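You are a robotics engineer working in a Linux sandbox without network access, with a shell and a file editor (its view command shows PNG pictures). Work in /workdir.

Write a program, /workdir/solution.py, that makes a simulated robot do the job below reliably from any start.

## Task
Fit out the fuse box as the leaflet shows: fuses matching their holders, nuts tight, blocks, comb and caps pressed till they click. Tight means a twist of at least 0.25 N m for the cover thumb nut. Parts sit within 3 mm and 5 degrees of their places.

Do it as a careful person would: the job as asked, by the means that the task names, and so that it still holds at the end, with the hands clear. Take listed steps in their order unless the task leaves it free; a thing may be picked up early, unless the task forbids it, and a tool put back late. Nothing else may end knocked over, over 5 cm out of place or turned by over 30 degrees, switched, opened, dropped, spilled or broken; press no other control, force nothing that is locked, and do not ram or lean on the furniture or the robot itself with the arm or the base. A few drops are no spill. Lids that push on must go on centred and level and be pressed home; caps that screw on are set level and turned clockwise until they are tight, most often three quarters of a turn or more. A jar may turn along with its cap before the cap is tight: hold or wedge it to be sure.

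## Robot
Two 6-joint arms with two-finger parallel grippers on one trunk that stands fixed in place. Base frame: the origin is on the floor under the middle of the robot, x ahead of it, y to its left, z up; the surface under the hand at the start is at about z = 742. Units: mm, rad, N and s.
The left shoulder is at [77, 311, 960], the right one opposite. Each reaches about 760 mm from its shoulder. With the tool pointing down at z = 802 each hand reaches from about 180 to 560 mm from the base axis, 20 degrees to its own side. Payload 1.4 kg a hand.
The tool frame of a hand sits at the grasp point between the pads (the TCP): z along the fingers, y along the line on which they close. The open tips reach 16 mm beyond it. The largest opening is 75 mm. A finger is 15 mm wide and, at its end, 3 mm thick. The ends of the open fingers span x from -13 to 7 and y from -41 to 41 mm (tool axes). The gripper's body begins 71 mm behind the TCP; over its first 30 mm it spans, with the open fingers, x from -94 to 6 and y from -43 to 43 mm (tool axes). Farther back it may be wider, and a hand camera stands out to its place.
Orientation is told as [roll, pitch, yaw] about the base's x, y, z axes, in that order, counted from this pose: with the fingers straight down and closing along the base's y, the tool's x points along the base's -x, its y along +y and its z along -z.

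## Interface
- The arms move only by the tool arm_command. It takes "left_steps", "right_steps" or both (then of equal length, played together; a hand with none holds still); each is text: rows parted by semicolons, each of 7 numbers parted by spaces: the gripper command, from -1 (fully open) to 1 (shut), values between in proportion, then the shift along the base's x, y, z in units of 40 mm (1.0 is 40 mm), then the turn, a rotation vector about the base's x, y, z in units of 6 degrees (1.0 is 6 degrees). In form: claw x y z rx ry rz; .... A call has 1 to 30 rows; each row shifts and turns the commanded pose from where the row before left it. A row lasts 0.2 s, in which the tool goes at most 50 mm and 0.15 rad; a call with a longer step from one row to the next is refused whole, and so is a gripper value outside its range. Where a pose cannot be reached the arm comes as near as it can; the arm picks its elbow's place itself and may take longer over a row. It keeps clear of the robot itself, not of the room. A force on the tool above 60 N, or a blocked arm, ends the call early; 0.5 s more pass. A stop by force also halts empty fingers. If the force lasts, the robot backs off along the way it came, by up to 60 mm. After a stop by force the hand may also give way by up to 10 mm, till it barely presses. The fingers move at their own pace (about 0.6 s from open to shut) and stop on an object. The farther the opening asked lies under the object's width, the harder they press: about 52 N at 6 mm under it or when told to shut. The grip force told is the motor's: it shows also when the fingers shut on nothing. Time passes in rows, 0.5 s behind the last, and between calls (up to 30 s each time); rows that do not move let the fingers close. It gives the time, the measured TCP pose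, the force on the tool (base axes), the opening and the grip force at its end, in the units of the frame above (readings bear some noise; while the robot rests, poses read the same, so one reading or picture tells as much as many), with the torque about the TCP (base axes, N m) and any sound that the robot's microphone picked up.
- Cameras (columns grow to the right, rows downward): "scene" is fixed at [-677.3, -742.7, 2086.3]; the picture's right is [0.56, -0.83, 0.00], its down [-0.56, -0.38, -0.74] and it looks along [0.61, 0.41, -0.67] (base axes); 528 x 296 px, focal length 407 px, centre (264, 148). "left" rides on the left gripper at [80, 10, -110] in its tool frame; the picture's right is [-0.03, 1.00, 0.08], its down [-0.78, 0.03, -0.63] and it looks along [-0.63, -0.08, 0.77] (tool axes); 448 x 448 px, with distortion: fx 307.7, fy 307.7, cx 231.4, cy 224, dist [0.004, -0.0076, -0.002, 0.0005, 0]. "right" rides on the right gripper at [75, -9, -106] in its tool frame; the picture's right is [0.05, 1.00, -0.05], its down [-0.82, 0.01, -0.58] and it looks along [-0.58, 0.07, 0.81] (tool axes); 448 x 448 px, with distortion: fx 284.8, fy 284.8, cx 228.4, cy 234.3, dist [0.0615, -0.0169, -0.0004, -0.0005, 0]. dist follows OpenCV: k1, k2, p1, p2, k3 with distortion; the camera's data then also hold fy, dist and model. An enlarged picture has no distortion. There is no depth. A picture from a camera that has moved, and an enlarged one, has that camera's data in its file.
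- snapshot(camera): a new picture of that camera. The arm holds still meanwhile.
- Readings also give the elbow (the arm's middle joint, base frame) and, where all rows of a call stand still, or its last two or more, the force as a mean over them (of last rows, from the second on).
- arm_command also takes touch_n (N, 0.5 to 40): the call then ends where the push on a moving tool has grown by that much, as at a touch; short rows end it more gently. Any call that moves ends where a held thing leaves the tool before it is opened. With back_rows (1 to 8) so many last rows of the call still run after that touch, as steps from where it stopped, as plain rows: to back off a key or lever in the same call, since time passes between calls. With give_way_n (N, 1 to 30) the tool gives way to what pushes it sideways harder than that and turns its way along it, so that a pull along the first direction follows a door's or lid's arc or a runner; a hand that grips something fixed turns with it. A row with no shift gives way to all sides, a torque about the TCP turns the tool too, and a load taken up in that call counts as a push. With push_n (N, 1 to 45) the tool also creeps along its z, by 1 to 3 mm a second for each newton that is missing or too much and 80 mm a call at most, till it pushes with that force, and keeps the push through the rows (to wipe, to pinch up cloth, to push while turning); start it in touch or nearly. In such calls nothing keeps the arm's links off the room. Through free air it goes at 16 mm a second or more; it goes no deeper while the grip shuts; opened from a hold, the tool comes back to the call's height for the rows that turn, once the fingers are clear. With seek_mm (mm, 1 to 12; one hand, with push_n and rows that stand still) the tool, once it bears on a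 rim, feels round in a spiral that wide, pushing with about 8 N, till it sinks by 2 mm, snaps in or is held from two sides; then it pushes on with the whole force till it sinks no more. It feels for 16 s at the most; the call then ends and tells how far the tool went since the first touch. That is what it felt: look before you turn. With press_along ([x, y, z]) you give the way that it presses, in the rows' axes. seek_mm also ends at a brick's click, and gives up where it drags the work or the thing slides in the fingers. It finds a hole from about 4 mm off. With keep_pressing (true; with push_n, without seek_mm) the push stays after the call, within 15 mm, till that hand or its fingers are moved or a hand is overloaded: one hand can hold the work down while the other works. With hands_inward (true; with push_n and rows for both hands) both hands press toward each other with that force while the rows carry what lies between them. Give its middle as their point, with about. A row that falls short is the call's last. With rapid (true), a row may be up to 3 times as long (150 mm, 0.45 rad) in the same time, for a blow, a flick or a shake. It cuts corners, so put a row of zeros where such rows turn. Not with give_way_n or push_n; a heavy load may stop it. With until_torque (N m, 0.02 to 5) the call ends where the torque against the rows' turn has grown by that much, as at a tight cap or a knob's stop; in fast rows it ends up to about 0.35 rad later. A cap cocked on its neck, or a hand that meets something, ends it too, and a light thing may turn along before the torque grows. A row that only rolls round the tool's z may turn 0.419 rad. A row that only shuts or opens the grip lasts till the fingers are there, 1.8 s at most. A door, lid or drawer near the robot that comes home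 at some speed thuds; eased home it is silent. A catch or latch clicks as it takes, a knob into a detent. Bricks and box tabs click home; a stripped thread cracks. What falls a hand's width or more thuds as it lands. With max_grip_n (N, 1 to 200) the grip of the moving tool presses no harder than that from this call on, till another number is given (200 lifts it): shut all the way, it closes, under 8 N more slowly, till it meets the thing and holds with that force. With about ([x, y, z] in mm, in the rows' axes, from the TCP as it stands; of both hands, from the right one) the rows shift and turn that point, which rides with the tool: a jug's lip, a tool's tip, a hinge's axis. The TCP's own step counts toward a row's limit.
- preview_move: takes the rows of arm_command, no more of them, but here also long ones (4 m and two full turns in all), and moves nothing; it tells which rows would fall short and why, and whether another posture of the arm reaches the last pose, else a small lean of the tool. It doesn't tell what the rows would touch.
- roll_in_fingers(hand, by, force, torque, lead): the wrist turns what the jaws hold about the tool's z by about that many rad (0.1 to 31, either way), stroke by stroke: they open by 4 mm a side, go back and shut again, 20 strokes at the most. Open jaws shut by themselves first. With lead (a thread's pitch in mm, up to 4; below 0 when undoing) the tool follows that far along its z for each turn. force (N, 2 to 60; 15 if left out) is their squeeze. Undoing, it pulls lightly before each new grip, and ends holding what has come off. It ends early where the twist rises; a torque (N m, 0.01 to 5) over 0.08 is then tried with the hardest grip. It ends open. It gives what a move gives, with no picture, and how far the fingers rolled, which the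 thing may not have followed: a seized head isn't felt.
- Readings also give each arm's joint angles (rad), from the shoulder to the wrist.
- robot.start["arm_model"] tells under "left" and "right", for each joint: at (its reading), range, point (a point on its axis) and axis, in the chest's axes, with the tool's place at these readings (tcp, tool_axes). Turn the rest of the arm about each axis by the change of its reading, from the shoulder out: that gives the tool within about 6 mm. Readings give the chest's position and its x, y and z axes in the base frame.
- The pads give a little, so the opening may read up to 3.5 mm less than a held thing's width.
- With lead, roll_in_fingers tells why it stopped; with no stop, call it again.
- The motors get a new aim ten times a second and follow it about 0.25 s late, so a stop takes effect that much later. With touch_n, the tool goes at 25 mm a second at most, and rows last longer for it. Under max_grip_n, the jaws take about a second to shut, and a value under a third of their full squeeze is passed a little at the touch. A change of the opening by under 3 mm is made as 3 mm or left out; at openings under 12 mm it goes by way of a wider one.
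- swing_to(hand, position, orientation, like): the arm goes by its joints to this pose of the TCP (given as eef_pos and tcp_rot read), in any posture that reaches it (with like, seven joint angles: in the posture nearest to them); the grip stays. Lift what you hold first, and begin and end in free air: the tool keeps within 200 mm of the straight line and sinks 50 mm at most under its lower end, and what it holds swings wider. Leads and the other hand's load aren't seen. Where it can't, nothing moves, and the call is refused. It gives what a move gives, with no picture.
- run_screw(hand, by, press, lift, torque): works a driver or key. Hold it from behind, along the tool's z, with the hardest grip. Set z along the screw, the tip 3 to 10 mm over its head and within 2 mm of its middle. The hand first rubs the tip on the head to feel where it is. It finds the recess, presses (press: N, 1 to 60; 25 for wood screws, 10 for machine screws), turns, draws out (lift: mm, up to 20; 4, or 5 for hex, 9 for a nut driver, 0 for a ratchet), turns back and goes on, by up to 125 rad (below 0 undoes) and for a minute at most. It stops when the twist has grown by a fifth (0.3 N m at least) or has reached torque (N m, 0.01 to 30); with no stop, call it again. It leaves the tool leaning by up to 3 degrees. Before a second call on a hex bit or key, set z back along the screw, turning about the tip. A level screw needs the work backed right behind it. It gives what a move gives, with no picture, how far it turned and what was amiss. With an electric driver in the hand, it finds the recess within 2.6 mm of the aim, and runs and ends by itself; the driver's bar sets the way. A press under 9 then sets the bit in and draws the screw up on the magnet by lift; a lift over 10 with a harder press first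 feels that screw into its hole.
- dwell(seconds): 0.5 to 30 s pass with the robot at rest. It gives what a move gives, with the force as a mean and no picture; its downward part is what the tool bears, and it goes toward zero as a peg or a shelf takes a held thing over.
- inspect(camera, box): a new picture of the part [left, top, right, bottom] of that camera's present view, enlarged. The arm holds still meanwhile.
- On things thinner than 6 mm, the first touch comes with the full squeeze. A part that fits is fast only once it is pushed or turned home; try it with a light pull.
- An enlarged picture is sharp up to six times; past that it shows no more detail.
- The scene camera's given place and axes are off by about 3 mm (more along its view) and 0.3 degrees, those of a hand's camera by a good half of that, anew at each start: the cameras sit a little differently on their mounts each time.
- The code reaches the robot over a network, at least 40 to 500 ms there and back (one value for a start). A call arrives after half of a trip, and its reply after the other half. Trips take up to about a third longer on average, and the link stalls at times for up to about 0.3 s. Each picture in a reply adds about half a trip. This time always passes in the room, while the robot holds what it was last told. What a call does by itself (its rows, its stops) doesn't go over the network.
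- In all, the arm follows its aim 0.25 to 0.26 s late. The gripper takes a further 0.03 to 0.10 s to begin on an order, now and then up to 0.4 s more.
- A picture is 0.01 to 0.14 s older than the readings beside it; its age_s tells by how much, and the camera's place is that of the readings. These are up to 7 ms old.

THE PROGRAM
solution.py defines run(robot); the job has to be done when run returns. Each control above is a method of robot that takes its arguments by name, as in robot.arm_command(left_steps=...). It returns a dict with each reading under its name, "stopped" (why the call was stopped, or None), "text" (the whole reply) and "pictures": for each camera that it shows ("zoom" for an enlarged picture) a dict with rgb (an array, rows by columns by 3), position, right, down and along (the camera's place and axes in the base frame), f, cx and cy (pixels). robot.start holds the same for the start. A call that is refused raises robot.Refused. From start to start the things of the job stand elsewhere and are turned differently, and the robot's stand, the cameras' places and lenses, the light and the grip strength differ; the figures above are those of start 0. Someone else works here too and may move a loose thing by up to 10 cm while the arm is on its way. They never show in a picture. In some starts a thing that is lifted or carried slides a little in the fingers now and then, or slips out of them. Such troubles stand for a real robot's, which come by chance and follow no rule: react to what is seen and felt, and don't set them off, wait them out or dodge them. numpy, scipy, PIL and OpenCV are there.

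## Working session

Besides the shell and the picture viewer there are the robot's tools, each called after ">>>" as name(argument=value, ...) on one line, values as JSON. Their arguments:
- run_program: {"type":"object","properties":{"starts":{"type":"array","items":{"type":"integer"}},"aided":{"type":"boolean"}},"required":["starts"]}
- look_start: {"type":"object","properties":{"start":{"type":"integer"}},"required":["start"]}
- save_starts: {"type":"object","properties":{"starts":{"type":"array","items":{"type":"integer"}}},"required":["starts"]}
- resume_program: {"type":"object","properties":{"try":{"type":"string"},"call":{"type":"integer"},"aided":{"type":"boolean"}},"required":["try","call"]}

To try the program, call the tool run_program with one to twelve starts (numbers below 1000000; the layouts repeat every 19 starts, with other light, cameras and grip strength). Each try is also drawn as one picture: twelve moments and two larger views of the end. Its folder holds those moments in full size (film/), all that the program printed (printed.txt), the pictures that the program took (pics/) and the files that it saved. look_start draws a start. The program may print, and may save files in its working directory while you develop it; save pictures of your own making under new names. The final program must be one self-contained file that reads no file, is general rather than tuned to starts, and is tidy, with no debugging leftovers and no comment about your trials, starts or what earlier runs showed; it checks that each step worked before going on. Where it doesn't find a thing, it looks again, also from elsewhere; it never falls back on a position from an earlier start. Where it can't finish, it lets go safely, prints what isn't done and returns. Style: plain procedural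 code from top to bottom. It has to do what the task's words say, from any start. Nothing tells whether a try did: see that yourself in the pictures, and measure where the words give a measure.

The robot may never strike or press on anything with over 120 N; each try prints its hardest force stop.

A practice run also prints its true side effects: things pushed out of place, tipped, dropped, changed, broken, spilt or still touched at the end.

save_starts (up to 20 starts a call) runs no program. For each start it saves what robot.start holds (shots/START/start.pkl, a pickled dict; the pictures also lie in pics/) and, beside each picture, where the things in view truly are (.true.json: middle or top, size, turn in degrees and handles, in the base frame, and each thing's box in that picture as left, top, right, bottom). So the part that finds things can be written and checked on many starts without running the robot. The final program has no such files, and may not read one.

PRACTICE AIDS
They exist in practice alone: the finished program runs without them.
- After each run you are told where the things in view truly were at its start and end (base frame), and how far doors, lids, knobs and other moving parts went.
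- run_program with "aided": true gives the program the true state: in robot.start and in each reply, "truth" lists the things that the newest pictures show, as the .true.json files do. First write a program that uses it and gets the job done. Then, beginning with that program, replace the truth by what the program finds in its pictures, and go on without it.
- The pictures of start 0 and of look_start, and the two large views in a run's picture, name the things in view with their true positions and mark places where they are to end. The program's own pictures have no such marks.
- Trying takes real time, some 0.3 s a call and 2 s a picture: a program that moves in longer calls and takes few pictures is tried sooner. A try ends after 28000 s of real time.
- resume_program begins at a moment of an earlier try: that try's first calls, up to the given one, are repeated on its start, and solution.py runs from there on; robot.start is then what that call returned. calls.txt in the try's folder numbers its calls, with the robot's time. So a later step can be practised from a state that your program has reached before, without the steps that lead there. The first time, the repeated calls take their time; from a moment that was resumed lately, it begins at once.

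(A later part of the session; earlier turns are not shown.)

```bash
cd /workdir && cat src/c_fit.py src/e_calib.py
```

```text
# ---------------------------------------------------------------------------
# Fitting shapes to pictures
# ---------------------------------------------------------------------------
def project(view, points):
    """Pixels of points that are given in the camera's frame."""
    return points[..., :2] / np.maximum(points[..., 2:], 1.0) * view.f + view.centre


def rays_of(view, pixels):
    flat = (np.asarray(pixels, float) - view.centre) / view.f
    return np.concatenate([flat, np.ones_like(flat[..., :1])], -1)


def cast(rays, bodies):
    """For each ray of the camera: the depth, body, paint and normal of the first solid that it meets.

    A body is its solids and their pose in the camera's frame."""
    count = len(rays)
    depth, owner = np.full(count, np.inf), np.full(count, -1)
    paint, normal = np.tile(np.array(PAINT["table"], float), (count, 1)), np.zeros((count, 3))
    directions = unit(rays)
    for index, (solids, T) in enumerate(bodies):
        eye, local = inverse(T)[:3, 3], rays @ T[:3, :3]
        middles = apply(T, [s.middle for s in solids])
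        least = (middles ** 2).sum(1) - np.array([s.radius for s in solids]) ** 2
        near = middles @ directions.T > np.where(least > 0, np.sqrt(np.abs(least)), -np.inf)[:, None]
        for s, mask in zip(solids, near):
            picked = np.flatnonzero(mask)
            height = s.planes[:, :3] @ eye + s.planes[:, 3]
            front = height > 0
            if not len(picked) or not front.any():
                continue
            nearness = (s.planes[:, :3] / -np.where(height == 0, -1e-9, height)[:, None]) @ local[picked].T
            enter = nearness[front].min(0)
            hit = (enter > nearness[~front].max(0)) & (enter > 1 / depth[picked])
            picked = picked[hit]
            depth[picked], owner[picked], paint[picked] = 1 / enter[hit], index, PAINT[s.paint]
            normal[picked] = s.planes[front][nearness[front][:, hit].argmin(0), :3] @ T[:3, :3].T
    return depth, owner, paint, normal


def shaded(view, paint, normal):
    """Rough colours under light from above."""
    upward = np.where(normal.any(1), normal @ view.camera[2, :3], 1.0)
    return paint * (0.62 + 0.38 * np.clip(upward, -0.3, 1))[:, None]


def edge_samples(view, solids, T, others, spacing=5.0):
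    """Points on those edges of a body that should show in the picture, with the change of colour across them."""
    edges = np.concatenate([s.edges for s in solids])
    trust = np.concatenate([np.full(len(s.edges), s.trust) for s in solids])
    to_eye = unit(inverse(T)[:3, 3] - edges[:, 0])
    facing = np.einsum("ijk,ik->ij", edges[:, 2:], to_eye) > 0
    sharp = (edges[:, 2] * edges[:, 3]).sum(1) < 0.5
    ends = apply(T, edges[:, :2])
    shows = (trust > 0) & facing.any(1) & (sharp | ~facing.all(1)) & (ends[..., 2] > 15).all(1)
    pixels = project(view, ends)
    lengths = np.linalg.norm(pixels[:, 1] - pixels[:, 0], axis=1)
    counts = np.where(shows, np.minimum(lengths / spacing + 0.7, 400), 0).astype(int)
    line = np.repeat(np.arange(len(edges)), counts)
    share = (np.arange(len(line)) - np.repeat(np.cumsum(counts) - counts, counts) + 0.5) / counts[line]
    points = edges[line, 0] + share[:, None] * (edges[line, 1] - edges[line, 0])
    seen = apply(T, points)
    at = project(view, seen)
    inside = ((at > 3) & (at < np.array(view.image.shape[1::-1]) - 4)).all(1)
    line, share, points, seen, at = line[inside], share[inside], points[inside], seen[inside], at[inside]
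    across = unit(pixels[line, 1] - pixels[line, 0])[:, ::-1] * (1, -1)
    sides = np.concatenate([at + k * across for k in (-1.2, 1.2, -5, 5)])
    depth, owner, paint, normal = cast(rays_of(view, sides), [(solids, T)] + others)
    colour = shaded(view, paint, normal).reshape(4, -1, 3)
    depth, owner, normal = depth.reshape(4, -1), owner.reshape(4, -1), normal.reshape(4, -1, 3)
    before = (seen[:, 2] - depth) / (1 + 4 * seen[:, 2] / view.f)
    hidden = (before[:2] > 1).any(0) | ((before > 3) & (owner > 0)).any(0)
    change = colour[1] - colour[0]
    crease = ((normal[0] * normal[1]).sum(1) < 0.5) & (np.abs(before[:2]) < 1).any(0)
    keep = ~hidden & (owner[:2] == 0).any(0) & (crease | (np.abs(change).max(1) > 25))
    return Record(points=points[keep], at=at[keep], across=across[keep], change=change[keep],
                  line=line[keep], share=share[keep], trust=trust[line[keep]])


def edge_strength(gradient, change):
    """How well colour gradients agree with the expected changes; weak expectations take either sign."""
    size = np.linalg.norm(gradient, axis=-1)
    along = np.maximum((gradient * unit(change)).sum(-1), 0)
    return np.where(np.abs(change).max(-1) > 45, along * along / np.maximum(size, 1e-6), 0.7 * size)


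def edge_matches(view, samples, reach):
    """Search across each edge sample, up to reach pixels, for the edge in the picture."""
    steps = np.arange(-reach - 2, reach + 3, dtype=float)
    grid = (samples.at[:, None] + steps[:, None] * samples.across[:, None]).astype(np.float32)
    profile = cv2.remap(view.image, grid[..., 0], grid[..., 1], cv2.INTER_LINEAR, borderMode=cv2.BORDER_REPLICATE)
    pooled, count = profile.astype(np.float32), np.ones(len(profile))
    for k in (1, 2):
        same = samples.line[k:] == samples.line[:-k]
        pooled[k:] += profile[:-k] * same[:, None, None]
        pooled[:-k] += profile[k:] * same[:, None, None]
        count[k:] += same
        count[:-k] += same
    pooled /= count[:, None, None]
    strength = edge_strength(pooled[:, 2:] - pooled[:, :-2], samples.change[:, None])
    peak = (strength[:, 1:-1] >= strength[:, :-2]) & (strength[:, 1:-1] > strength[:, 2:])
    contrast = strength[:, 1:-1] / (pooled[:, 2:-2].mean(2) + 25)
    best = (peak * np.sqrt(contrast) * np.exp(-0.7 * (steps[2:-2] / reach) ** 2)).argmax(1)
    rows = np.arange(len(best))
    a, b, c = (strength[rows, best + k] for k in range(3))
    offset = steps[best + 2] + np.clip(0.5 * (a - c) / np.minimum(a - 2 * b + c, -1e-6), -0.5, 0.5)
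    samples.quality = peak[rows, best] * np.clip((contrast[rows, best] - 0.05) / 0.2, 0, 1)
    samples.found = (samples.at * samples.across).sum(1) + offset
    return samples


def edge_equations(view, samples, T):
    """Pixel errors of matched edges, and their slopes for a turn and a shift of the body in its own frame."""
    seen = apply(T, samples.points)
    errors = (project(view, seen) * samples.across).sum(1) - samples.found
    outward = -(seen[:, :2] * samples.across).sum(1, keepdims=True) / seen[:, 2:]
    slope = (np.concatenate([samples.across, outward], 1) * view.f / seen[:, 2:]) @ T[:3, :3]
    return errors, np.concatenate([np.cross(samples.points, slope), slope], 1)


def best_shift(view, samples, reach):
    """The shift in the picture that lays the edge samples best onto its edges, and how well (0 to 1)."""
    stride = max(1, round(reach / 12))
    image = cv2.GaussianBlur(view.image.astype(np.float32), (0, 0), 0.5 + 0.7 * stride)
    slopes = [cv2.Sobel(image, -1, dx, 1 - dx, ksize=1) / (image.mean(2, keepdims=True) + 25) for dx in (1, 0)]
    steps = np.arange(-(reach // stride), reach // stride + 1) * stride
    shifts = np.stack(np.meshgrid(steps, steps), -1).reshape(-1, 2).astype(int)
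    some = np.linspace(0, len(samples.at) - 1, min(120, len(samples.at))).astype(int)
    at = np.clip(samples.at[some].round().astype(int) + shifts[:, None], 0, np.array(image.shape[1::-1]) - 1)
    gradient = sum(slopes[k][at[..., 1], at[..., 0]] * samples.across[some, k, None] for k in (0, 1))
    strength = edge_strength(gradient, samples.change[some]) * (0.5 + 0.7 * stride)
    scores = (strength / (strength + 0.2)).mean(1)
    best = (scores * (1 - 0.1 * (shifts ** 2).sum(1) / reach ** 2)).argmax()
    return shifts[best], scores[best]


def fit_edges(views, solids, T, others, spread, reaches, frame=np.eye(4)):
    """Lay a body's edges onto those in the views, searching within these reaches (mm) in turn.

    Spread is how far the pose T may be off: in degrees about the frame's axes, and in mm along them."""
    axes = np.kron(np.diag([1 / DEG, 1]), frame[:3, :3].T @ T[:3, :3])
    start, prior = T, axes.T @ np.diag(np.array(spread, float) ** -2) @ axes
    for reach in reaches:
        matches = []
        for view in views:
            to_camera = inverse(view.camera)
            hiding = [(s, to_camera @ P) for s, P in others] + view.riders
            samples = edge_samples(view, solids, to_camera @ T, hiding)
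            if len(samples.at) > 5:
                samples.scale = view.f / apply(to_camera @ T, samples.points)[:, 2].mean()
                samples.reach = int(np.clip(reach * samples.scale, 2, 30))
                matches.append((view, edge_matches(view, samples, samples.reach)))
        if not matches:
            return Record(T=start, information=prior, support=0.0, seen=0.0)
        for narrowing in (1, 2, 4, 4):
            information, gradient, agreeing = prior.copy(), prior @ difference(start, T), 0.0
            for view, samples in matches:
                errors, slopes = edge_equations(view, samples, inverse(view.camera) @ T)
                weights = samples.quality * samples.trust
                agreeing += weights @ np.exp(-0.5 * (errors / (0.8 + 0.25 * samples.scale)) ** 2)
                doubt = (0.5 + (0.15 * samples.scale) ** 2) * (1 + 0.6 * samples.scale)
                weights = weights / doubt / (1 + (errors * narrowing / samples.reach) ** 2)
                information += slopes.T @ (slopes * weights[:, None])
                gradient += slopes.T @ (weights * errors)
            T = nudged(T, -np.linalg.solve(information, gradient))
    return Record(T=T, information=information, support=agreeing / sum(s.trust.sum() for _, s in matches),
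                  seen=sum(5 * len(s.at) / s.scale for _, s in matches))


# ---------------------------------------------------------------------------
# Calibration: the arms' errors, the table's height and the kit's size follow from seeing the same things often
# ---------------------------------------------------------------------------
HALF_TURN = spin(EZ, math.pi)


def solids_of(thing):
    return shape(thing.kind, thing.colour, thing.size)


def name_of(thing):
    return f"{thing.colour} {thing.kind}" if thing.colour in COLOURS else thing.kind


def centre_of(thing, T=None):
    return apply(thing.T if T is None else T, middle_of(solids_of(thing)))


def bodies_of(world, but=None):
    return [(solids_of(t), t.T) for t in world.things if t is not but and t.T is not None]


def true_camera(arm, errors, q):
    return nudged(true_tool(arm.hand, errors, q) @ arm.mount, errors[..., -6:])


def sighting(look, thing, fit):
    """A thing's fitted pose in the camera's frame, with the weights that its errors deserve."""
    T = inverse(look[0].camera) @ fit.T
    wobble = np.kron(np.diag([0.0006, 0.2]), T[:3, :3].T)
    wobble[3:, :3] = 0.0006 * T[:3, :3].T @ np.cross(np.eye(3), T[:3, 3]).T
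    covariance = 2 * np.linalg.inv(fit.information) + wobble @ wobble.T
    return Record(view=look[0], thing=thing, T=pose(T[:3, :3], T[:3, 3] / thing.size),
                  weights=np.linalg.cholesky(np.linalg.inv(covariance)).T)


def calibrate(world, sightings):
    things = [t for t in world.things if any(s.thing is t for s in sightings)]
    centres, count = np.array([centre_of(t) for t in things]), len(ERROR_SPREAD)
    centres[:, 2] = world.table_z
    rests = shift(-centres) @ np.array([t.T for t in things])
    spread = np.concatenate([ERROR_SPREAD, ERROR_SPREAD, [20, 0.1], [100, 100, 1] * len(things)])
    x = np.concatenate([arm.errors for arm in world.arms] + [np.zeros(2 + 3 * len(things))]) / spread

    def unpack(x):
        left, right, rise, growth, moves = np.split(x * spread, 2 * count + np.array([-count, 0, 1, 2]), -1)
        moves = moves.reshape(len(x), -1, 3)
        places = pose(rot(EZ, moves[..., 2]), centres + moves * (1, 1, 0) + rise[..., None] * EZ)
        poses = places @ pose(rests[:, :3, :3], rests[:, :3, 3] * (1 + growth[..., None]))
        return (left, right), world.table_z + rise, world.size * (1 + growth), poses

    def misfits(x):
        errors, _, size, poses = unpack(x)
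        parts = []
        for arm, e in zip(world.arms, errors):
            own = [s for s in sightings if s.view.arm is arm]
            seen = np.array([s.T for s in own])
            cameras = true_camera(arm, e[:, None], np.array([s.view.q for s in own]))
            which = [[t is s.thing for t in things].index(True) for s in own]
            off = difference(cameras @ pose(seen[:, :3, :3], seen[:, :3, 3] * size[..., None]), poses[:, which])
            parts.append(times(np.array([s.weights for s in own]), off))
        return np.concatenate(parts, 1)

    for tolerance in (100, 50, 20, 10, 5, 3, 2, 2):
        values = misfits(np.vstack([x, x + 1e-4 * np.eye(len(x))]))
        trust = 1 / (1 + (values[0] ** 2).mean(1, keepdims=True) / tolerance ** 2) ** 0.75
        slopes = (1e4 * (values[1:] - values[0]) * trust).reshape(len(x), -1)
        x = x - np.linalg.solve(slopes @ slopes.T + np.eye(len(x)), slopes @ (values[0] * trust).ravel() + x)
    errors, table_z, size, poses = unpack(x[None])
    world.table_z, world.size = table_z.item(), round(size.item(), 4)
    for arm, e in zip(world.arms, errors):
        arm.errors = e[0]
    for thing, T in zip(things, poses[0]):
        thing.T = T
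    for thing in world.things:
        thing.size = world.size
    return np.sqrt((values[0] ** 2).mean(1))


def fit_along_rail(views, box, T, others, spread):
    """The rail's holes repeat, so a fit of the box may be a hole off: try to both sides."""
    return max((fit_edges(views, solids_of(box), T @ shift(20 * k * box.size * EX), others, spread, (5, 2))
                for k in (0, -1, 1)), key=lambda fit: fit.support)


def first_sightings(world, looks, thing):
    """Find a large thing while the cameras' places are still rough: the sightings that agree best with each other."""
    solids, found = solids_of(thing), []
    for look in looks:
        guesses = [g for rest in range(len(resting_poses(thing.kind, solids)))
                   for g in colour_search(look[:1], thing, rest, world.table_z, 2)]
        for guess in sorted(guesses, key=lambda g: -g.colour)[:2]:
            if guess.colour > 0.4:
                fit = fit_edges(look[:1], solids, guess.T, [], (3, 3, 5, 8, 8, 15), (10, 6, 3, 2))
                if thing.kind == "box":
                    fit = fit_along_rail(look[:1], thing, fit.T, [], (3, 3, 3, 4, 4, 8))
                found.append(Record(look=look, fit=fit, rest=guess.rest, score=guess.colour * fit.support ** 2))

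    def agreeing(lead):
        return [f for f in found if f.rest == lead.rest and f.fit.support > 0.45
                and length(f.fit.T[:3, 3] - lead.fit.T[:3, 3]) < 70
                and min(length(difference(f.fit.T, T)[:3]) for T in (lead.fit.T, lead.fit.T @ HALF_TURN)) < 15 * DEG]

    group = max(map(agreeing, found), key=lambda g: sum(f.score ** 2 for f in g), default=[])
    if group:
        lead = max(group, key=lambda f: f.score)
        thing.T = laid_flat(world, thing, lead.fit.T)
    for f in group:
        if length(difference(f.fit.T, thing.T)[:3]) > 90 * DEG:
            signs = np.tile(np.diag(HALF_TURN)[:3], 2)
            f.fit.T, f.fit.information = f.fit.T @ HALF_TURN, f.fit.information * np.outer(signs, signs)
    return [sighting(f.look, thing, f.fit) for f in group]


def laid_flat(world, thing, T):
    """The pose nearest to T in which the thing rests on the table."""
    upward = T[:3, np.abs(T[2, :3]).argmax()]
    T = pose(rot(np.cross(upward * np.sign(upward[2]), EZ)), centre_of(thing, T)) @ shift(-centre_of(thing, T)) @ T
    return shift((world.table_z - apply(T, corners_of(solids_of(thing)))[:, 2].min()) * EZ) @ T


def further_sightings(world, looks, thing):
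    sightings, solids = [], solids_of(thing)
    for look in looks:
        seen = apply(inverse(look[0].camera), centre_of(thing))
        if length(seen) < 560 and seen[2] > 0.5 * length(seen):
            fit = fit_edges(look, solids, thing.T, bodies_of(world, thing), (2, 2, 2, 5, 5, 8), (4, 1.5))
            if fit.support > 0.45 and fit.seen > 50:
                sightings.append(sighting(look, thing, fit))
    return sightings


def update_cameras(looks):
    for view in itertools.chain(*looks):
        view.camera = true_camera(view.arm, view.arm.errors, view.q)


# ---------------------------------------------------------------------------
# Finding things with calibrated cameras
# ---------------------------------------------------------------------------
def without(view, bodies):
    """The view with the tints of these bodies hidden."""
    covered = outline_mask(view, [(solids, inverse(view.camera) @ T) for solids, T in bodies], 1)
    return Record(**{**vars(view), "tints": np.where(covered, np.uint8(HIDDEN), view.tints)})


def candidates(world, views, thing, upright):
    """Places where the thing may lie, rated by the tints and edges of the views that show them; best first."""
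    solids, found, large = solids_of(thing), [], thing.kind in ("box", "cover", "rack")
    views = [without(view, bodies_of(world)) for view in views[::3 if large else 1]]
    for rest in range(1 if upright else len(resting_poses(thing.kind, solids))):
        found += colour_search(views, thing, rest, world.table_z, 5 + len(views) // 2 if upright else 5)
    for guess in found:
        reaches = (16, 10, 5, 2.5) if large else (7, 4, 2)
        fit = fit_edges(guess.views[:4], solids, guess.T, bodies_of(world), (0.2, 0.2, 8, 10, 10, 0.3), reaches)
        guess.T, guess.support, guess.score = fit.T, fit.support, fit.support * math.sqrt(guess.colour)
    return sorted((f for f in found if f.score > 0.15), key=lambda f: -f.score)
```

```bash
cd /workdir && cat src/f_move.py src/g_room.py
```

```text
# ---------------------------------------------------------------------------
# Moving and looking
# ---------------------------------------------------------------------------
FULL_OPENING, PAD_Z = 75.0, 10.0


class Trouble(Exception):
    """A step did not work; the text says what was seen or felt."""


def take_in(world, reply):
    for arm in world.arms:
        arm.q = arm_joints(arm.hand, read_pose(reply, arm.hand))[0]
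        arm.gap = reply[arm.hand + "_finger_gap"]
        arm.force = np.array(reply.get(arm.hand + "_mean force", reply[arm.hand + "_contact_force"]))
        if arm.held:
            arm.held.T = tool_pose(arm) @ inverse(arm.grasp)
    log_reply(reply)
    world.clicks += "click" in reply["text"] or "snap" in reply["text"]


def other_arm(world, arm):
    return world.arms[arm is world.arms[0]]


def tool_pose(arm):
    return true_tool(arm.hand, arm.errors, arm.q)


def joint_path(hand, start, end, pace=1.0):
    """The joints after each row of an even move; pace 1 is as fast as rows may go."""
    poses = arm_chain(hand, np.linspace(start, end, 21))[0]
    steps = difference(poses[:-1], poses[1:])
    rows = 20 * max(length(steps[:, :3]).max() / 0.145, length(steps[:, 3:]).max() / 45) / pace
    return list(np.linspace(start, end, int(rows) + 2)[1:])


def play(world, arm, stops, pace=1.0, still=0, **options):
    """Command the arm through these joint settings, with the fingers told to go to arm.opening."""
    path = [arm.command]
    for q in stops:
        path += joint_path(arm.hand, path[-1], np.clip(q, JOINT_LOW + 0.005, JOINT_HIGH - 0.005), pace)
    path += path[-1:] * still
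    for first in range(0, len(path) - 1, 30):
        part = np.array(path[first:first + 31])
        T = arm_chain(arm.hand, part)[0]
        rows = np.column_stack([np.full(len(T) - 1, 1 - 2 * arm.opening / FULL_OPENING), np.diff(T[:, :3, 3], axis=0) / 40,
                                rotvec(T[1:, :3, :3] @ T[:-1, :3, :3].swapaxes(1, 2)) / (6 * DEG)])
        text = ";".join(" ".join(f"{value:.5f}" for value in row) for row in rows)
        reply = world.robot.arm_command(**{arm.hand + "_steps": text}, **options)
        take_in(world, reply)
        arm.command = part[-1]
        if reply["stopped"] or "out of reach" in reply["text"]:
            arm.command = arm.q
            raise Trouble(reply["stopped"] or "the arm did not get there")


def steer(world, arm, poses, pace=0.3, **options):
    """Lead the tool through these poses, with the command ahead by what the joints' friction holds back."""
    q, room = joints_for(arm, np.array(poses))
    if room.min() < 0:
        raise Trouble(f"that is out of the {arm.hand} arm's reach")
    q += arm.bias + JOINT_LAG * np.clip(np.diff([arm.q, *q], axis=0) / 0.002, -1, 1)
    play(world, arm, q, pace, **options)


def settle(world, arm, T, tolerance, tries=6, point=PAD_Z * EZ):
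    """Bring the tool to T in free air, till this point of it is no more than the tolerance off sideways."""
    goal = joints_for(arm, T)[0]
    for k in range(tries):
        off = apply(tool_pose(arm), point) - apply(T, point)
        if length(off * (1, 1, 0.4)) < tolerance and length(difference(tool_pose(arm), T)[:3]) < 0.02:
            break
        if np.abs(goal - arm.q).max() > 0.02:
            steer(world, arm, [T])
        else:
            play(world, arm, [arm.command + 0.8 * (goal - arm.q)], 0.3)
        lead = arm.command - arm.q
        arm.bias = np.clip(arm.bias, lead - 1.4 * JOINT_LAG, lead + 1.4 * JOINT_LAG)
    world.settled.append((k, round(float(length(off * (1, 1, 0.4))), 1)))  # dev


def leaning(arm, q, force, torque=(0, 0, 0)):
    """The command with which the joints' springs make the tool push like this while the arm stands at q."""
    T, points, axes = arm_chain(arm.hand, q)
    return q + (1e-3 * np.cross(axes, T[:3, 3] - points) @ force + axes @ torque) / JOINT_STIFFNESS


def set_opening(world, arm, opening, **options):
    arm.opening = min(max(opening, 0.0), FULL_OPENING)
    play(world, arm, [], still=2, **options)


def hand_body(arm):
    """What a hand hides from the other hand's camera."""
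    x, y, z = arm.mount[:3, 3]
    behind = [rod(-44, 0, 42, (-215, -100), "black", 0), cuboid((0, x + 25), (y - 20, y + 20), (z - 35, z + 15), "black", 0)]
    return gripper_shape(round(arm.gap)) + behind, tool_pose(arm)


def picture(world, arm, box=(0, 0, 448, 448)):
    shot = world.robot.inspect(camera=arm.hand, box=[int(v) for v in box])["pictures"]["zoom"]
    camera, (solids, T) = true_camera(arm, arm.errors, arm.q), hand_body(other_arm(world, arm))
    riders = [(gripper_shape(round(arm.gap)), inverse(tool_pose(arm)) @ camera), (solids, inverse(T) @ camera)]
    return Record(image=cv2.GaussianBlur(shot["rgb"], (0, 0), 0.7), f=shot["f"], arm=arm, q=arm.q,
                  centre=np.array([shot["cx"], shot["cy"]]) - 0.5, camera=camera,
                  riders=[(solids, inverse(P)) for solids, P in riders if unit(inverse(P)[:3, 3])[2] > 0.5])


def close_up(world, arm, points, margin=10):
    """An enlarged picture of these points, with a margin in mm."""
    seen = apply(inverse(true_camera(arm, arm.errors, arm.q)), points)
    at = project(arm.lens, seen).clip(0, 448)
    side = np.clip(np.ptp(at, axis=0).max() + 2 * margin * arm.lens.f / max(seen[:, 2].mean(), 50), 90, 448)
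    corner = np.clip((at.min(0) + at.max(0) - side) / 2, 0, 448 - side).astype(int)
    return picture(world, arm, (*corner, *(corner + int(side))))


def new_world(robot):
    world = Record(robot=robot, arms=[], things=[], table_z=740.0, size=1.0, clicks=0, unexplored=UNEXPLORED)
    for hand in HANDS:
        shot = robot.start["pictures"][hand]
        u, _, v = np.linalg.svd(np.stack([shot["right"], shot["down"], shot["along"]], 1))
        start = read_pose(robot.start, hand)
        world.arms.append(Record(
            hand=hand, errors=np.zeros(len(ERROR_SPREAD)), mount=inverse(start) @ pose(u @ v, shot["position"]),
            lens=Record(f=shot["f"], centre=np.array([shot["cx"], shot["cy"]])),
            command=arm_joints(hand, start)[0], bias=0.0, opening=FULL_OPENING, held=None))
    kit = ([("box", None), ("leaflet", None), ("cover", None), ("rack", None)] + [("holder", c) for c in COLOURS]
           + [("isolator", None), ("comb", None)] + [("fuse", c) for c in COLOURS] + [("cap", None)] * 4 + [("nut", None)] * 2)
    world.things = [Record(kind=kind, colour=colour, size=1.0, T=None, ends_known=False, seat=None, number=k)
                    for k, (kind, colour) in enumerate(kit)]
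    world.box, world.leaflet = world.things[:2]
    world.settled = []  # dev
    take_in(world, robot.start)
    return world


# ---------------------------------------------------------------------------
# Room to move: height maps of all that stands about, against balls that cover a hand and its arm
# ---------------------------------------------------------------------------
MAP_CORNER, MAP_SIZE = np.array([-200, -1000]), np.array([1300, 2000])
TIGHT, EASY, HAND_BALL, ARM_BALL = 1, 4, 11, 45
ROBOT_BODY = [cuboid((-150, 150), 420, (0, 905), "black"), rod(0, 0, 90, (0, 2000), "black"),
              rod(60, 300, 60, (0, 1010), "black"), rod(60, -300, 60, (0, 1010), "black")]
UNEXPLORED = [cuboid((150, 1100), 900, (0, 860), "black"), cuboid((700, 1100), 900, (0, 1050), "black")]
TUCKED, FOLDED = np.array([[0.0, 1.4, 1.3], [-0.7, 2.0, 1.4]])


def height_maps(floor, bodies):
    """For each size of ball: the least height of its centre, in tenths of a mm, over each square mm."""
    slabs = []
    for solids, T in bodies:
        for s in solids:
            corners = apply(T, s.corners)
            low, high = corners[:, 2].min(), corners[:, 2].max()
            if s.paint == "paper":
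                foot, ridge = corners[corners[:, 2] < low + 50], corners[corners[:, 2] > high - 50]
                slabs += [(low + (t + 0.02) * (high - low), (foot[:, None] * (1 - t) + ridge * t).reshape(-1, 3))
                          for t in np.arange(0, 1, 0.02)]
            else:
                slabs.append((high, corners))
    maps = {radius: np.full(MAP_SIZE[::-1], 10 * (floor + (TIGHT if radius == EASY else radius)), np.int16)
            for radius in (TIGHT, EASY, HAND_BALL, ARM_BALL)}
    for top, corners in sorted(slabs, key=lambda slab: slab[0]):
        outline = cv2.convexHull((16 * (corners[:, :2] - MAP_CORNER)).astype(np.int32))
        for radius, heights in maps.items():
            level = int(10 * (top + (TIGHT if radius == EASY else radius)))
            cv2.fillConvexPoly(heights, outline, level, shift=4)
            cv2.polylines(heights, [outline], True, level, max(2 * radius - 2, 1), shift=4)
    return maps


def surroundings(world, but=None, also=()):
    return height_maps(world.table_z, [*bodies_of(world, but), *also, (ROBOT_BODY + world.unexplored, np.eye(4))])


def headroom(heights, centres):
    at = (centres[..., :2] - MAP_CORNER + 0.5).astype(int).clip(0, MAP_SIZE - 1)
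    return (centres[..., 2] - 0.1 * heights[at[..., 1], at[..., 0]]).min(-1)


def spaced(low, high, step):
    return np.linspace(low, high, math.ceil(length(np.atleast_1d(np.subtract(high, low))) / step) + 1)


@functools.lru_cache(None)
def gripper_balls(opening):
    """Points on the ends of the fingers, and the centres of larger balls for the rest of the gripper."""
    def fingers(levels, inset, step):
        return [(x, side * (opening / 2 + y), z) for z in levels for side in (-1, 1)
                for x in spaced(np.interp(z, (-55, -25, 0, 16), (-92, -50, -25, -5)) + inset, 6.5 - inset, step)
                for y in (inset, np.interp(z, (-45, -15, 16), (23, 8.5, 3)) - inset)]

    body = list(itertools.product(spaced(-88, 0, 18), spaced(-37, 37, 19), (-77, -97)))
    return np.array(fingers((16, 12, 7, 1, -6, -14), 0, 7)), np.array(fingers((-25, -39, -53, -66), 6, 17) + body)


def hand_balls(arm, opening):
    tips, body = gripper_balls(round(opening))
    camera = apply(arm.mount, list(itertools.product((-8, 8), (-8, 8), (-18, -2))))
    return tips, np.concatenate([body, camera, spaced(camera.mean(0), (0, 0, -125), 15)])


def arm_balls(arm, q):
    T, points, axes = arm_chain(arm.hand, q)
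    elbow, hinge, wrist = np.moveaxis(points[..., 2:5, :], -2, 0)
    return np.stack([*np.linspace(elbow, hinge, 7), (hinge + wrist) / 2, wrist, wrist + 72 * axes[..., 4, :],
                     apply(T, (-44, 0, -130))], -2)


def arm_cloud(arm):
    """An arm as a searchable cloud of balls of the hand's size."""
    shell = (ARM_BALL - HAND_BALL) * unit(list(itertools.product((-1, 0, 1), repeat=3)))
    hand = apply(tool_pose(arm), np.concatenate(hand_balls(arm, arm.gap)))
    return cKDTree(np.concatenate([hand, (arm_balls(arm, arm.q)[:, None] + shell).reshape(-1, 3)]))


def outline_points(thing, step=10):
    return np.concatenate([spaced(edge[0], edge[1], step) for s in solids_of(thing) for edge in s.edges[:40]])


def load_of(arm):
    return apply(inverse(arm.grasp), outline_points(arm.held)) if arm.held else None


def clearance(arm, q, opening, maps, tip_ball=TIGHT, cloud=None, load=None):
    """How far (mm) the arm keeps clear of everything at each joint setting. A load is points in the tool's frame."""
    T = true_tool(arm.hand, arm.errors, q)
    tips, body = hand_balls(arm, opening)
    tips = tips if load is None else np.concatenate([tips, load])
    room = np.full(q.shape[:-1], 100.0)
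    for centres, radius in ((apply(T, tips), tip_ball), (apply(T, body), HAND_BALL), (arm_balls(arm, q), ARM_BALL)):
        room = np.minimum(room, headroom(maps[radius], centres))
        if cloud:
            room = np.minimum(room, cloud.query(centres, distance_upper_bound=radius + 45)[0].min(-1) - radius - HAND_BALL)
    return room


def way_to(arm, goal, maps, cloud):
    """The stops of a short and clear way to a joint setting, with the arm drawn up and in as far as needed; or None."""
    load = load_of(arm)

    def drawn_in(q, share):
        return np.concatenate([q[:1], FOLDED if share > 1 else q[1:4] + share * (TUCKED - q[1:4]), q[4:]])

    def narrowest(stops):
        path = np.concatenate([spaced(a, b, 0.03) for a, b in zip([arm.q] + stops, stops)])
        room = clearance(arm, path, max(arm.gap, arm.opening), maps, HAND_BALL, cloud, load)
        return (room - np.linspace(min(room[0] - 3, 20), min(room[-1] - 3, 20), len(room))).min()

    ways = []
    for shares in sorted(itertools.product((0, 0.2, 0.5, 1, 2), repeat=2), key=sum):
        stops = [drawn_in(q, share) for q, share in zip((arm.q, goal), shares) if share] + [goal]
        ways.append((narrowest(stops), stops))
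        if ways[-1][0] >= 0:
            break
    room, stops = max(ways, key=lambda way: way[0])
    return stops if room > -12 else None


def travel(world, arm, goal):
    stops = way_to(arm, goal, surroundings(world, arm.held), arm_cloud(other_arm(world, arm)))
    if stops is None:
        raise Trouble(f"the {arm.hand} arm has no clear way")
    arm.bias = 0.0
    play(world, arm, stops, 0.7 if arm.held else 1.0, 2)


def park(world, arm):
    goal = np.array([1.2 * SIDE[arm.hand], *TUCKED, 0, 0])
    if length(arm.q - goal) > 0.1:
        travel(world, arm, goal)


def strain(room):
    """A cost that grows as the joints come near their limits."""
    return np.where(room > 0.02, 0.03 / np.maximum(room, 0.02), np.inf)


def in_sight(eye, points, bodies):
    """Which of these points the bodies leave in sight of an eye."""
    depth = cast(points - eye, [(solids, shift(-eye) @ T) for solids, T in bodies])[0]
    return depth > 1 - 2 / length(points - eye)


def viewpoint(world, arm, points, dislike, distance, but=None, roll=None):
    """Joints at which the hand's camera sees these points beyond its fingers, from about this distance.

    Dislike gives a cost for each direction from the points to the camera."""
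    other, centre = other_arm(world, arm), points.mean(0)
    grid = np.array([(around, down, twist, distance * factor) for down in np.arange(0, 81, 10) * DEG
                     for around in np.linspace(0, 2 * math.pi, int(1 + 24 * math.sin(down)), endpoint=False)
                     for twist in np.arange(0, 360, 24) * DEG for factor in (1, 1.25, 1.6)])
    cameras = shift(centre) @ spin(EZ, grid[:, 0]) @ spin(EY, math.pi + grid[:, 1]) @ spin(EZ, grid[:, 2])
    cameras = cameras @ shift(-grid[:, 3:] * EZ) @ spin(EX, -0.32)
    q, room = joints_for(arm, cameras @ inverse(arm.mount))
    eyes = cameras[:, :3, 3]
    cost = dislike(unit(eyes - centre)) + grid[:, 3] / distance + strain(room - 0.05)
    cost += 0.05 * length(q - arm.q) if roll is None else 0.6 * np.abs(q[:, 5] - roll)
    maps, cloud, bodies = surroundings(world), arm_cloud(other), bodies_of(world, but) + [hand_body(other)]
    least, best = np.inf, None
    for batch in np.array_split(np.argsort(cost), 40):
        if cost[batch[0]] < least:
            for k in batch[clearance(arm, q[batch], FULL_OPENING, maps, HAND_BALL, cloud) > 25]:
                total = cost[k] + (cost[k] < least and 2 * (1 - in_sight(eyes[k], points, bodies).mean()))
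                if total < least and way_to(arm, q[k], maps, cloud):
                    least, best = total, q[k]
    if best is None:
        raise Trouble(f"the {arm.hand} camera has no place to look from")
    return best


def look_from(world, arm, points, direction, distance, but=None, roll=None):
    """With the other arm out of the way, bring the camera to look at these points from about this direction."""
    park(world, other_arm(world, arm))
    arm.opening = FULL_OPENING
    travel(world, arm, viewpoint(world, arm, np.array(points), lambda d: 2 * length(d - unit(direction)), distance, but, roll))
```

```bash
cd /workdir && cat src/h_survey.py src/i_plan.py
```

```text
# ---------------------------------------------------------------------------
# Looking the table over
# ---------------------------------------------------------------------------
# Where each hand looks, on its own side, and with how much roll (degrees)
SURVEY_SPOTS = ((270, 630, -30), (500, 630, -60), (720, 600, -30), (740, 390, 0), (740, 190, -20), (740, 0, 40),
                (580, -20, 90), (580, 200, 30), (580, 420, -20), (420, 500, -40), (420, 300, 10), (420, 100, 50),
                (270, 0, -30), (270, 220, 0), (270, 440, 30))
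# From which sides each hand looks at the box to learn its errors: direction, distance and roll
BOX_TOUR = (((-1, 0.2, 0.5), 260, 0), ((-0.4, 1, 0.7), 220, -70), ((-0.4, 0, 1), 220, 80), ((-0.6, 0.3, 1), 220, 0))


def shoulder_side(arm, spot):
    """The direction from which an arm sees a spot with ease."""
    return unit(arm_base(arm.hand) - np.multiply(spot, (1, 1, 0)))


def nearest_arm(world, spot):
    return world.arms[int(spot[1] < 0)]


def overview(world, arm, spot, direction, roll):
    look_from(world, arm, [spot], direction, 360, roll=roll)
    return [picture(world, arm, box) for box in ((0, 0, 448, 448), (0, 0, 256, 256), (192, 0, 448, 256))]


def with_tints(views):
    for view in views:
        view.tints = tint_map(view)
    return views


def balance_white(arm, views):
    pixels = np.concatenate([v.image[::4, ::4].reshape(-1, 3) for v in views if v.arm is arm])
    pixels = pixels[pixels.max(1) < 245]
    pixels = pixels[pixels.min(1) >= np.percentile(pixels.min(1), 92)]
    arm.gains = 1 / np.median(pixels / pixels.mean(1, keepdims=True), 0).astype(np.float32)


def read_label(world, thing, views):
    """A block looks the same from both ends but for its print. Turn its pose round if that shows at the wrong end."""
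    patch = thing.size * np.array(list(itertools.product(range(-6, 7), range(-19, -9), [NOSE_Z])))
    for view in views:
        eye, ends = view.camera[:3, 3], [apply(T, patch) for T in (thing.T, thing.T @ HALF_TURN)]
        hiding = bodies_of(world) + [(solids, view.camera @ T) for solids, T in view.riders]
        shown = np.all([in_sight(eye, points, hiding).reshape(13, -1) for points in ends], (0, 2))
        at = project(view, apply(inverse(view.camera), ends)).astype(np.float32)
        if shown.sum() > 4 and 0 < at.min() < at.max() < len(view.image) and unit(eye - ends[0][0]) @ thing.T[:3, 2] > 0.2:
            lines = cv2.remap(view.image, at[..., 0], at[..., 1], cv2.INTER_LINEAR).reshape(2, 13, -1, 3)[:, shown]
            printed, plain = np.median(length(lines.std(2)), 1) + 1
            log(thing, 'label', printed, plain, shown.mean())
            if max(printed, plain) > 2 * min(printed, plain):
                thing.T, thing.ends_known = thing.T if printed > plain else thing.T @ HALF_TURN, True


def read_pins(world, comb, views):
    """One of the comb's pins stands apart from the others. Turn its pose over if they fit better that way."""
    as_found, turned_over = (fit_edges(views, solids_of(comb)[2:], T, [(solids_of(comb)[:2], T)], [0.1] * 6, (1,)).support
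                             for T in (comb.T, comb.T @ HALF_TURN))
    log(comb, 'pins', as_found, turned_over)
    if turned_over > as_found:
        comb.T = comb.T @ HALF_TURN
    comb.ends_known = abs(turned_over - as_found) > 0.2


def read_strips(box, views):
    """The coloured strips on the box's floor tell which way round it stands and where each holder goes."""
    points = box.size * np.array([[(a + t * (b - a), y, FLOOR_Z) for t in (0.2, 0.5, 0.8) for y in (-51, 51)]
                                  for a, b in zip(SLOT_EDGES[1:], SLOT_EDGES[2:])])
    readings = []
    for T in (box.T, box.T @ HALF_TURN):
        tints = np.concatenate([tints_at(view, apply(inverse(view.camera) @ T, points)) for view in views], 1)
        readings += [(sum((row == TINTS.index(colour)).sum() for row, colour in zip(tints, order)), order, T)
                     for order in itertools.permutations(COLOURS)]
    _, box.colour, box.T = max(readings, key=lambda reading: reading[0])
    log(box, box.colour, sorted(int(r[0]) for r in readings)[-3:])


def examine(world, arm, thing, T):
    """Have a close look at a place where the thing may lie, and note it down if it does."""
    solids = solids_of(thing)
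    look = [close_up(world, arm, apply(T, corners_of(solids)))]
    fit = fit_edges(look, solids, T, bodies_of(world, thing), (0.2, 0.2, 5, 5, 5, 1), (6, 3, 1.5, 1))
    log(thing, 'examine', fit.support, centre_of(thing, T), centre_of(thing, fit.T) - centre_of(thing, T), draw=(look, solids, fit.T))
    thing.T = laid_flat(world, thing, fit.T) if fit.support > 0.55 else None
    if thing.T is not None and not thing.ends_known:
        if thing.kind in BLOCKS:
            read_label(world, thing, look)
        elif thing.kind == "comb":
            read_pins(world, thing, look)
    return look


def confirm(world, thing, T):
    centre = centre_of(thing, T)
    arm = nearest_arm(world, centre)
    direction = shoulder_side(arm, centre) + 0.9 * T[:3, 2] * (thing.kind in BLOCKS) + EZ * (thing.kind == "comb")
    look_from(world, arm, apply(T, corners_of(solids_of(thing))), direction, 260, thing)
    return examine(world, arm, thing, T)


def find_in(world, views, thorough):
    """Find the missing things in these views, the larger ones first. Returns the close looks that it took."""
    looks = []
    for (kind, _), alike in itertools.groupby([t for t in world.things if t.T is None], lambda t: (t.kind, t.colour)):
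        missing, tries = list(alike), 3
        for guess in candidates(world, views, missing[0], kind in ROUND and not thorough):
            centre = centre_of(missing[0], guess.T)
            if kind == "rack":
                missing[0].T = guess.T
                log(missing[0], guess.colour, guess.support, centre)
            elif all(length(centre - centre_of(t)) > 15 for t in world.things if t.T is not None):
                with suppress(Trouble):
                    looks.append(confirm(world, missing[0], guess.T))
                tries -= missing[0].T is None
            missing = [t for t in missing if t.T is None]
            if not missing or not tries:
                break
    return looks


def search(world, near):
    """Look for the missing things: first round the given place, then all over the table."""
    places = [(x, y * side) for x, y, _ in SURVEY_SPOTS for side in (-1, 1)]
    ring = [near[:2] + step for step in np.array([(0, 0), (0, 110), (0, -110), (-110, 0), (110, 0)])]
    views = []
    for k, place in enumerate(ring + sorted(places, key=lambda p: length(p - near[:2]))):
        if all(t.T is not None for t in world.things):
            return
        spot = np.append(np.clip(place, (270, -650), (760, 650)), world.table_z)
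        views = views[-3:] + with_tints(overview(world, nearest_arm(world, spot), spot, EZ, (-1) ** k))
        find_in(world, views, False)
        find_in(world, views, True)
    if any(t.T is None for t in world.things):
        raise Trouble("not found: " + ", ".join(name_of(t) for t in world.things if t.T is None))


def recalibrate(world, looks):
    things = [t for t in world.things if t.T is not None and t.kind not in ("leaflet", "rack")]
    for _ in range(2):
        e = calibrate(world, [s for thing in things for s in further_sightings(world, looks, thing)])
        update_cameras(looks)
        log(None, 'calibrated', len(e), np.percentile(e, [50, 90]), 1000 * world.size, world.table_z)


def survey(world):
    """Find everything on the table, and learn on the way how the arms' readings err."""
    box, looks = world.box, []
    for arm, (x, y, roll) in itertools.product(world.arms, SURVEY_SPOTS):
        spot = (x, y * SIDE[arm.hand], world.table_z)
        looks.append(overview(world, arm, spot, shoulder_side(arm, spot), roll * SIDE[arm.hand] * DEG))
    views = list(itertools.chain(*looks))
    for arm in world.arms:
        balance_white(arm, views)
    with_tints(views)
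    large = [t for t in world.things if t.kind in BLOCKS + ("box", "cover")]
    calibrate(world, [s for thing in large for s in first_sightings(world, looks, thing)])
    update_cameras(looks)
    box.T = fit_along_rail(views[::3], box, box.T, bodies_of(world, box), (0.01, 0.01, 2, 5, 5, 0.01)).T
    recalibrate(world, looks)
    for thing in large[1:]:
        thing.T = None
    world.leaflet.T = leaflet_search([without(view, bodies_of(world)) for view in views[::3]], world.table_z)
    looks += find_in(world, views, False)
    search(world, np.array([680, 0]))
    world.unexplored = []
    read_strips(box, views)
    corners = corners_of(solids_of(box)[1:])
    for arm, ((x, y, z), distance, roll) in itertools.product(world.arms[::-1], BOX_TOUR):
        look_from(world, arm, apply(box.T, corners), (x, y * SIDE[arm.hand], z), distance, box, roll * SIDE[arm.hand] * DEG)
        looks.append([close_up(world, arm, apply(box.T, corners[side * corners[:, 0] > 0])) for side in (-1, 1)])
    recalibrate(world, looks)
    return looks


# ---------------------------------------------------------------------------
# Planning: which hand takes a part, by which grip, and where it is put down or handed over on the way
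# ---------------------------------------------------------------------------
BLOCK_Z = 24.5
# How far a part goes straight down onto its seat, and how far the hand may lean there (degrees)
STRAIGHT = {"isolator": 21, "holder": 21, "comb": 12, "cover": 21, "nut": 18, "fuse": 28, "cap": 18}
MOST_LEAN = {"isolator": 32, "holder": 32, "comb": 42, "cover": 52, "nut": 42, "fuse": 52, "cap": 42}


def seat_of(world, thing, place):
    """The pose in the box's frame of a part in this slot (from the isolator's, which is 0) or on this side."""
    x = SLOT_EDGES[place:place + 2].mean() if thing.kind != "nut" else STUD_X * place
    return shift(world.size * np.array({
        "comb": (4.1, TERMINAL_Y, BLOCK_Z + SHOULDER_Z - 8.6), "cover": (0, 0, RIM_Z), "nut": (x, 0, RIM_Z + COVER_Z),
        "fuse": (x, 0, BLOCK_Z + SHOULDER_Z), "cap": (x, 0, BLOCK_Z + NOSE_Z)}.get(thing.kind, (x, 0, BLOCK_Z))))


def grip_table(rows):
    return Record(T=np.reshape([row[0] for row in rows], (-1, 4, 4)), width=np.array([row[1] for row in rows]),
                  cost=np.array([row[2] for row in rows]))


@functools.lru_cache(None)
def grips_of(kind, size):
    """The ways to hold a kind of thing: the tool's pose in the thing's frame, the width held, and a cost."""
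    half = 17.8 if kind == "isolator" else 10.8
    pinches = {
        "cover": [((x, -45.85, 40), EY, 14.9, abs(x) / 50) for x in (0, -25, 25)]
                 + [((x, 0, 27), EX, 39.2, 1) for x in (-82.4, 82.4)] + [((0, 42.45, 27), EY, 39.2, 1)],
        "comb": [((0, y, 21.5), EX, 24, abs(y) / 3) for y in (0, -3, 3)] + [((0, 0, 22.5), EY, 9.6, 0)]
                + [((x, y, 11.55), EZ, 5.9, 1) for x in (-36, -31, 36) for y in (-4, 4)],
        "fuse": [((x, 0, 33), EY, 10, abs(x) / 7) for x in (0, -3.5, 3.5)],
        "cap": [((0, 0, 14), EY, 18.8, 0)] + [((x, 0, 18), EY, 18.8, 1) for x in (-2, 2)],
        "nut": [((0, 0, 11), EY, 24.6, 0)] + [((x, 0, 13.5), EY, 24.6, 1) for x in (-2, 2)],
    }.get(kind, [((x, 0, 44), EY, 44, abs(x) / 20) for x in (0, -4, 4)]
          + [((0, y, z), EX, 2 * half, 1) for y, z in ((0, 40), (-30, 18), (30, 18))]
          + [((0, y, 14.9), EZ, SHOULDER_Z, 1) for y in (-35, 35)])
    angles, grips = np.arange(0, 360, 5) * DEG, []
    for point, axis, width, cost in pinches:
        for y in (axis, -axis):
            z = rot(axis, angles) @ np.roll(axis, 1)
            frames = pose(np.stack([np.cross(y, z), y + 0 * z, z], -1), size * np.array(point) - PAD_Z * z)
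            grips += [(T, size * width, cost) for T in frames]
    return grip_table(grips)


def alike_poses(thing, T):
    """Groups of poses that a round thing's symmetry makes the same as T; those in a group differ only in heading."""
    if thing.kind not in ROUND:
        return [T[None]]
    end_over_end = shift(2 * middle_of(solids_of(thing)) * EZ) @ spin(EY, math.pi)
    if abs(T[2, 2]) > 0.5:
        return [T @ spin(EZ, np.arange(0, 180, 15) * DEG)]
    return [T[None], (T @ end_over_end)[None]][:1 + (thing.kind == "fuse")]


def slanted_grips(world, thing):
    """Grips with one finger lower than the other. They reach farther, but serve only to bring a thing nearer."""
    grips, found = grips_of(thing.kind, thing.size), []
    height = np.ptp(apply(thing.T, corners_of(solids_of(thing)))[:, 2])
    for T, width in zip(thing.T @ grips.T, grips.width):
        for slant in np.array([-35, -25, -15, 15, 25, 35]) * DEG if T[2, 2] < -0.55 else ():
            slanted = T @ shift(14 * EZ) @ spin(EX, slant) @ shift(-14 * EZ)
            across = round(width + 0.5 * height * abs(slant))
            tips = apply(slanted, gripper_balls(across + 7)[0][:12])[:, 2]
            if (width + 3) * abs(slanted[2, 1]) < height - 4:
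                slanted[2, 3] += world.table_z + 1.3 - tips.min()
                found.append((inverse(thing.T) @ slanted, across, 3 + 8 * abs(slant)))
    return grip_table(found)


def grip_costs(world, thing, poses, grips, maps, straight=12, spare=7):
    """What each grip of each arm costs (endless if it can't be had) at poses that differ only in heading and place."""
    costs = np.full((len(poses), 2, len(grips.T)), np.inf)
    alone = height_maps(world.table_z, [(solids_of(thing), poses[0])])
    lean = np.arccos(-(poses[0] @ grips.T)[:, 2, 2].clip(-1, 1))
    for (k, arm), width in itertools.product(enumerate(world.arms), np.unique(grips.width[lean < 70 * DEG])):
        which = np.flatnonzero((lean < 70 * DEG) & (grips.width == width))
        tips, body = (apply(poses[0] @ grips.T[which], balls) for balls in hand_balls(arm, width + 7))
        which = which[(headroom(alone[TIGHT], tips) > 0) & (headroom(alone[HAND_BALL], body) > 0)]
        rows, columns = np.nonzero(arm_joints(arm.hand, poses[:, None] @ grips.T[which])[1] > -0.1)
        if len(rows):
            q, room = joints_for(arm, poses[rows] @ grips.T[which[columns]])
            room = np.minimum(room, arm_joints(arm.hand, shift(straight * EZ) @ arm_chain(arm.hand, q)[0])[1])
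            cost = strain(room)
            cramped = (clearance(arm, q, width + 12, maps, EASY) < 1) & (cost < np.inf)
            if cramped.any():
                cost[cramped] += np.where(clearance(arm, q[cramped], width + spare, maps) < 0, np.inf, 0.5)
                cost[cramped] += 3 * (clearance(arm, q[cramped], width - 2, maps) < 0)
            costs[rows, k, which[columns]] = cost
    return costs + 0.8 * lean ** 2 + 0.3 * grips.cost


def seat_costs(world, thing, seat):
    """The poses on a seat, and the costs of the grips there."""
    poses, grips = alike_poses(thing, world.box.T @ seat)[0], grips_of(thing.kind, thing.size)
    costs = grip_costs(world, thing, poses, grips, surroundings(world, thing), STRAIGHT[thing.kind] + 5, 3)
    lean = np.arccos(-grips.T[:, 2, 2].clip(-1, 1)) / (MOST_LEAN[thing.kind] * DEG)
    return poses, costs + np.where((lean < 1) & (grips.cost < 1), 1.5 * lean ** 2, np.inf)


def free_spots(world, thing, maps, wishes):
    """For each wished place, a spot on the table near it that has room for the thing and the fingers."""
    room = 10 * ndimage.distance_transform_edt(maps[HAND_BALL][::10, ::10] < 10 * (world.table_z + HAND_BALL + 2))
    room -= length(np.ptp(corners_of(solids_of(thing))[:, :2], axis=0)) / 2
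    places = MAP_CORNER + 10 * np.stack(np.indices(room.shape)[::-1], -1)
    scores = [np.where(room > 0, np.minimum(room, 45), -1e4) - 0.2 * length(places - wish) for wish in wishes]
    return [(*places.reshape(-1, 2)[score.argmax()], world.table_z) for score in scores]


def stations(world, thing, grips, maps, wishes):
    """Poses in which the thing can be put down, upright or as it lies, and the costs of the grips there."""
    rests = [shift(-np.append(centre_of(thing)[:2], world.table_z)) @ laid_flat(world, thing, thing.T)]
    if thing.T[2, 2] < 0.5 and thing.kind != "comb" and grips is grips_of(thing.kind, thing.size):
        rests += resting_poses(thing.kind, solids_of(thing))[:1 + (thing.T[2, 2] < -0.5)]
    places = shift(free_spots(world, thing, maps, wishes))[:, None] @ spin(EZ, np.arange(0, 360, 20) * DEG)
    groups = [places.reshape(-1, 4, 4) @ rest for rest in rests]
    return np.concatenate(groups), np.concatenate([grip_costs(world, thing, g, grips, maps, 25) for g in groups])


def handovers(world, thing, grips, to_go):
    """For each grip of each arm: the cost onward if the other hand takes the thing over, in what pose and by which grip."""
    turns = np.array(list(itertools.product(range(0, 360, 20), (-35, 0, 35), range(-90, 91, 30)))) * DEG
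    poses = pose(Rotation.from_euler("ZYX", turns).as_matrix(), (380, 0, world.table_z + 190))
    T = poses[:, None] @ grips.T
    efforts = [strain(arm_joints(arm.hand, T)[1] - 0.15) + np.where(T[..., 2, 2] < -0.25, 0, np.inf)
               + np.where(SIDE[arm.hand] * apply(T, WRIST_IN_TOOL)[..., 1] > 70, 0, np.inf) for arm in world.arms]
    costs, meetings = np.full(to_go.shape, np.inf), {}
    for k, (giver, taker) in enumerate((world.arms, world.arms[::-1])):
        for taken in np.argsort(to_go[1 - k])[:min(12, np.isfinite(to_go[1 - k]).sum())]:
            clouds = [cKDTree(apply(grips.T[taken], balls)) for balls in hand_balls(taker, grips.width[taken] + 14)]
            both = efforts[k] + efforts[1 - k][:, taken, None] + to_go[1 - k, taken] + 2
            for given in np.flatnonzero(both.min(0) < costs[k]):
                room = min(cloud.query(apply(grips.T[given], balls))[0].min() - radius - other_radius
                           for balls, radius in zip(hand_balls(giver, grips.width[given] + 10), (2, HAND_BALL))
                           for cloud, other_radius in zip(clouds, (2, HAND_BALL)))
                if room > 1 and both[:, given].min() + 6 / room < costs[k, given]:
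                    costs[k, given] = both[:, given].min() + 6 / room
                    meetings[k, given] = poses[both[:, given].argmin()], taken
    return costs, meetings


def pick_costs(world, thing, grips):
    maps, groups = surroundings(world, thing), alike_poses(thing, thing.T)
    return np.concatenate(groups), np.concatenate([grip_costs(world, thing, g, grips, maps) for g in groups])


def best_leg(world, grips, starts, picks, to_go):
    """The start of the cheapest way: its pose, arm and grip."""
    start, k, grip = np.unravel_index((picks + to_go).argmin(), picks.shape)
    return Record(start=starts[start], arm=world.arms[k], index=(k, grip), grip=grips.T[grip], width=grips.width[grip],
                  cost=(picks + to_go).min(), end=None, taken=None)


def leg_to_seat(world, thing, seat):
    """The next leg of a part's way: to its seat, to the other hand, or to a place on the table to be gripped anew."""
    grips = grips_of(thing.kind, thing.size)
    (starts, picks), (seats, mounts) = pick_costs(world, thing, grips), seat_costs(world, thing, seat)
    finish = mounts.min(0)
    leg = best_leg(world, grips, starts, picks, finish)
    if leg.cost > 2.5 + picks.min():
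        places, puts = stations(world, thing, grips, surroundings(world, thing), ((290, 0), (380, 300), (380, -300)))
        handed, meetings = handovers(world, thing, grips, finish) if thing.kind == "comb" else (finish, {})
        to_go = np.minimum(finish, handed)
        for _ in range(4):
            by_table = puts + (puts + to_go).min((1, 2), keepdims=True) + 1.5
            to_go = np.minimum(to_go, by_table.min(0))
        leg = best_leg(world, grips, starts, picks, to_go)
        if to_go[leg.index] < min(finish[leg.index], handed[leg.index]):
            leg.end = places[by_table[(..., *leg.index)].argmin()]
        elif to_go[leg.index] < finish[leg.index]:
            meeting, taken = meetings[leg.index]
            leg.taken = Record(start=meeting, grip=grips.T[taken], width=grips.width[taken])
            leg.index = 1 - leg.index[0], taken
    leg.seat = inverse(world.box.T) @ seats[mounts[(..., *leg.index)].argmin()]
    return leg


def leg_aside(world, thing, grips, keep_free):
    """A leg to a handy place on the table, where the thing should stand upright if that is easily done."""
    starts, picks = pick_costs(world, thing, grips)
    places, puts = stations(world, thing, grips, surroundings(world, thing, keep_free), ((360, 380), (360, -380)))
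    puts += 2 * (places[:, 2, 2, None, None] < 0.5)
    leg = best_leg(world, grips, starts, picks, puts.min(0))
    leg.end = places[puts[(..., *leg.index)].argmin()]
    return leg
```

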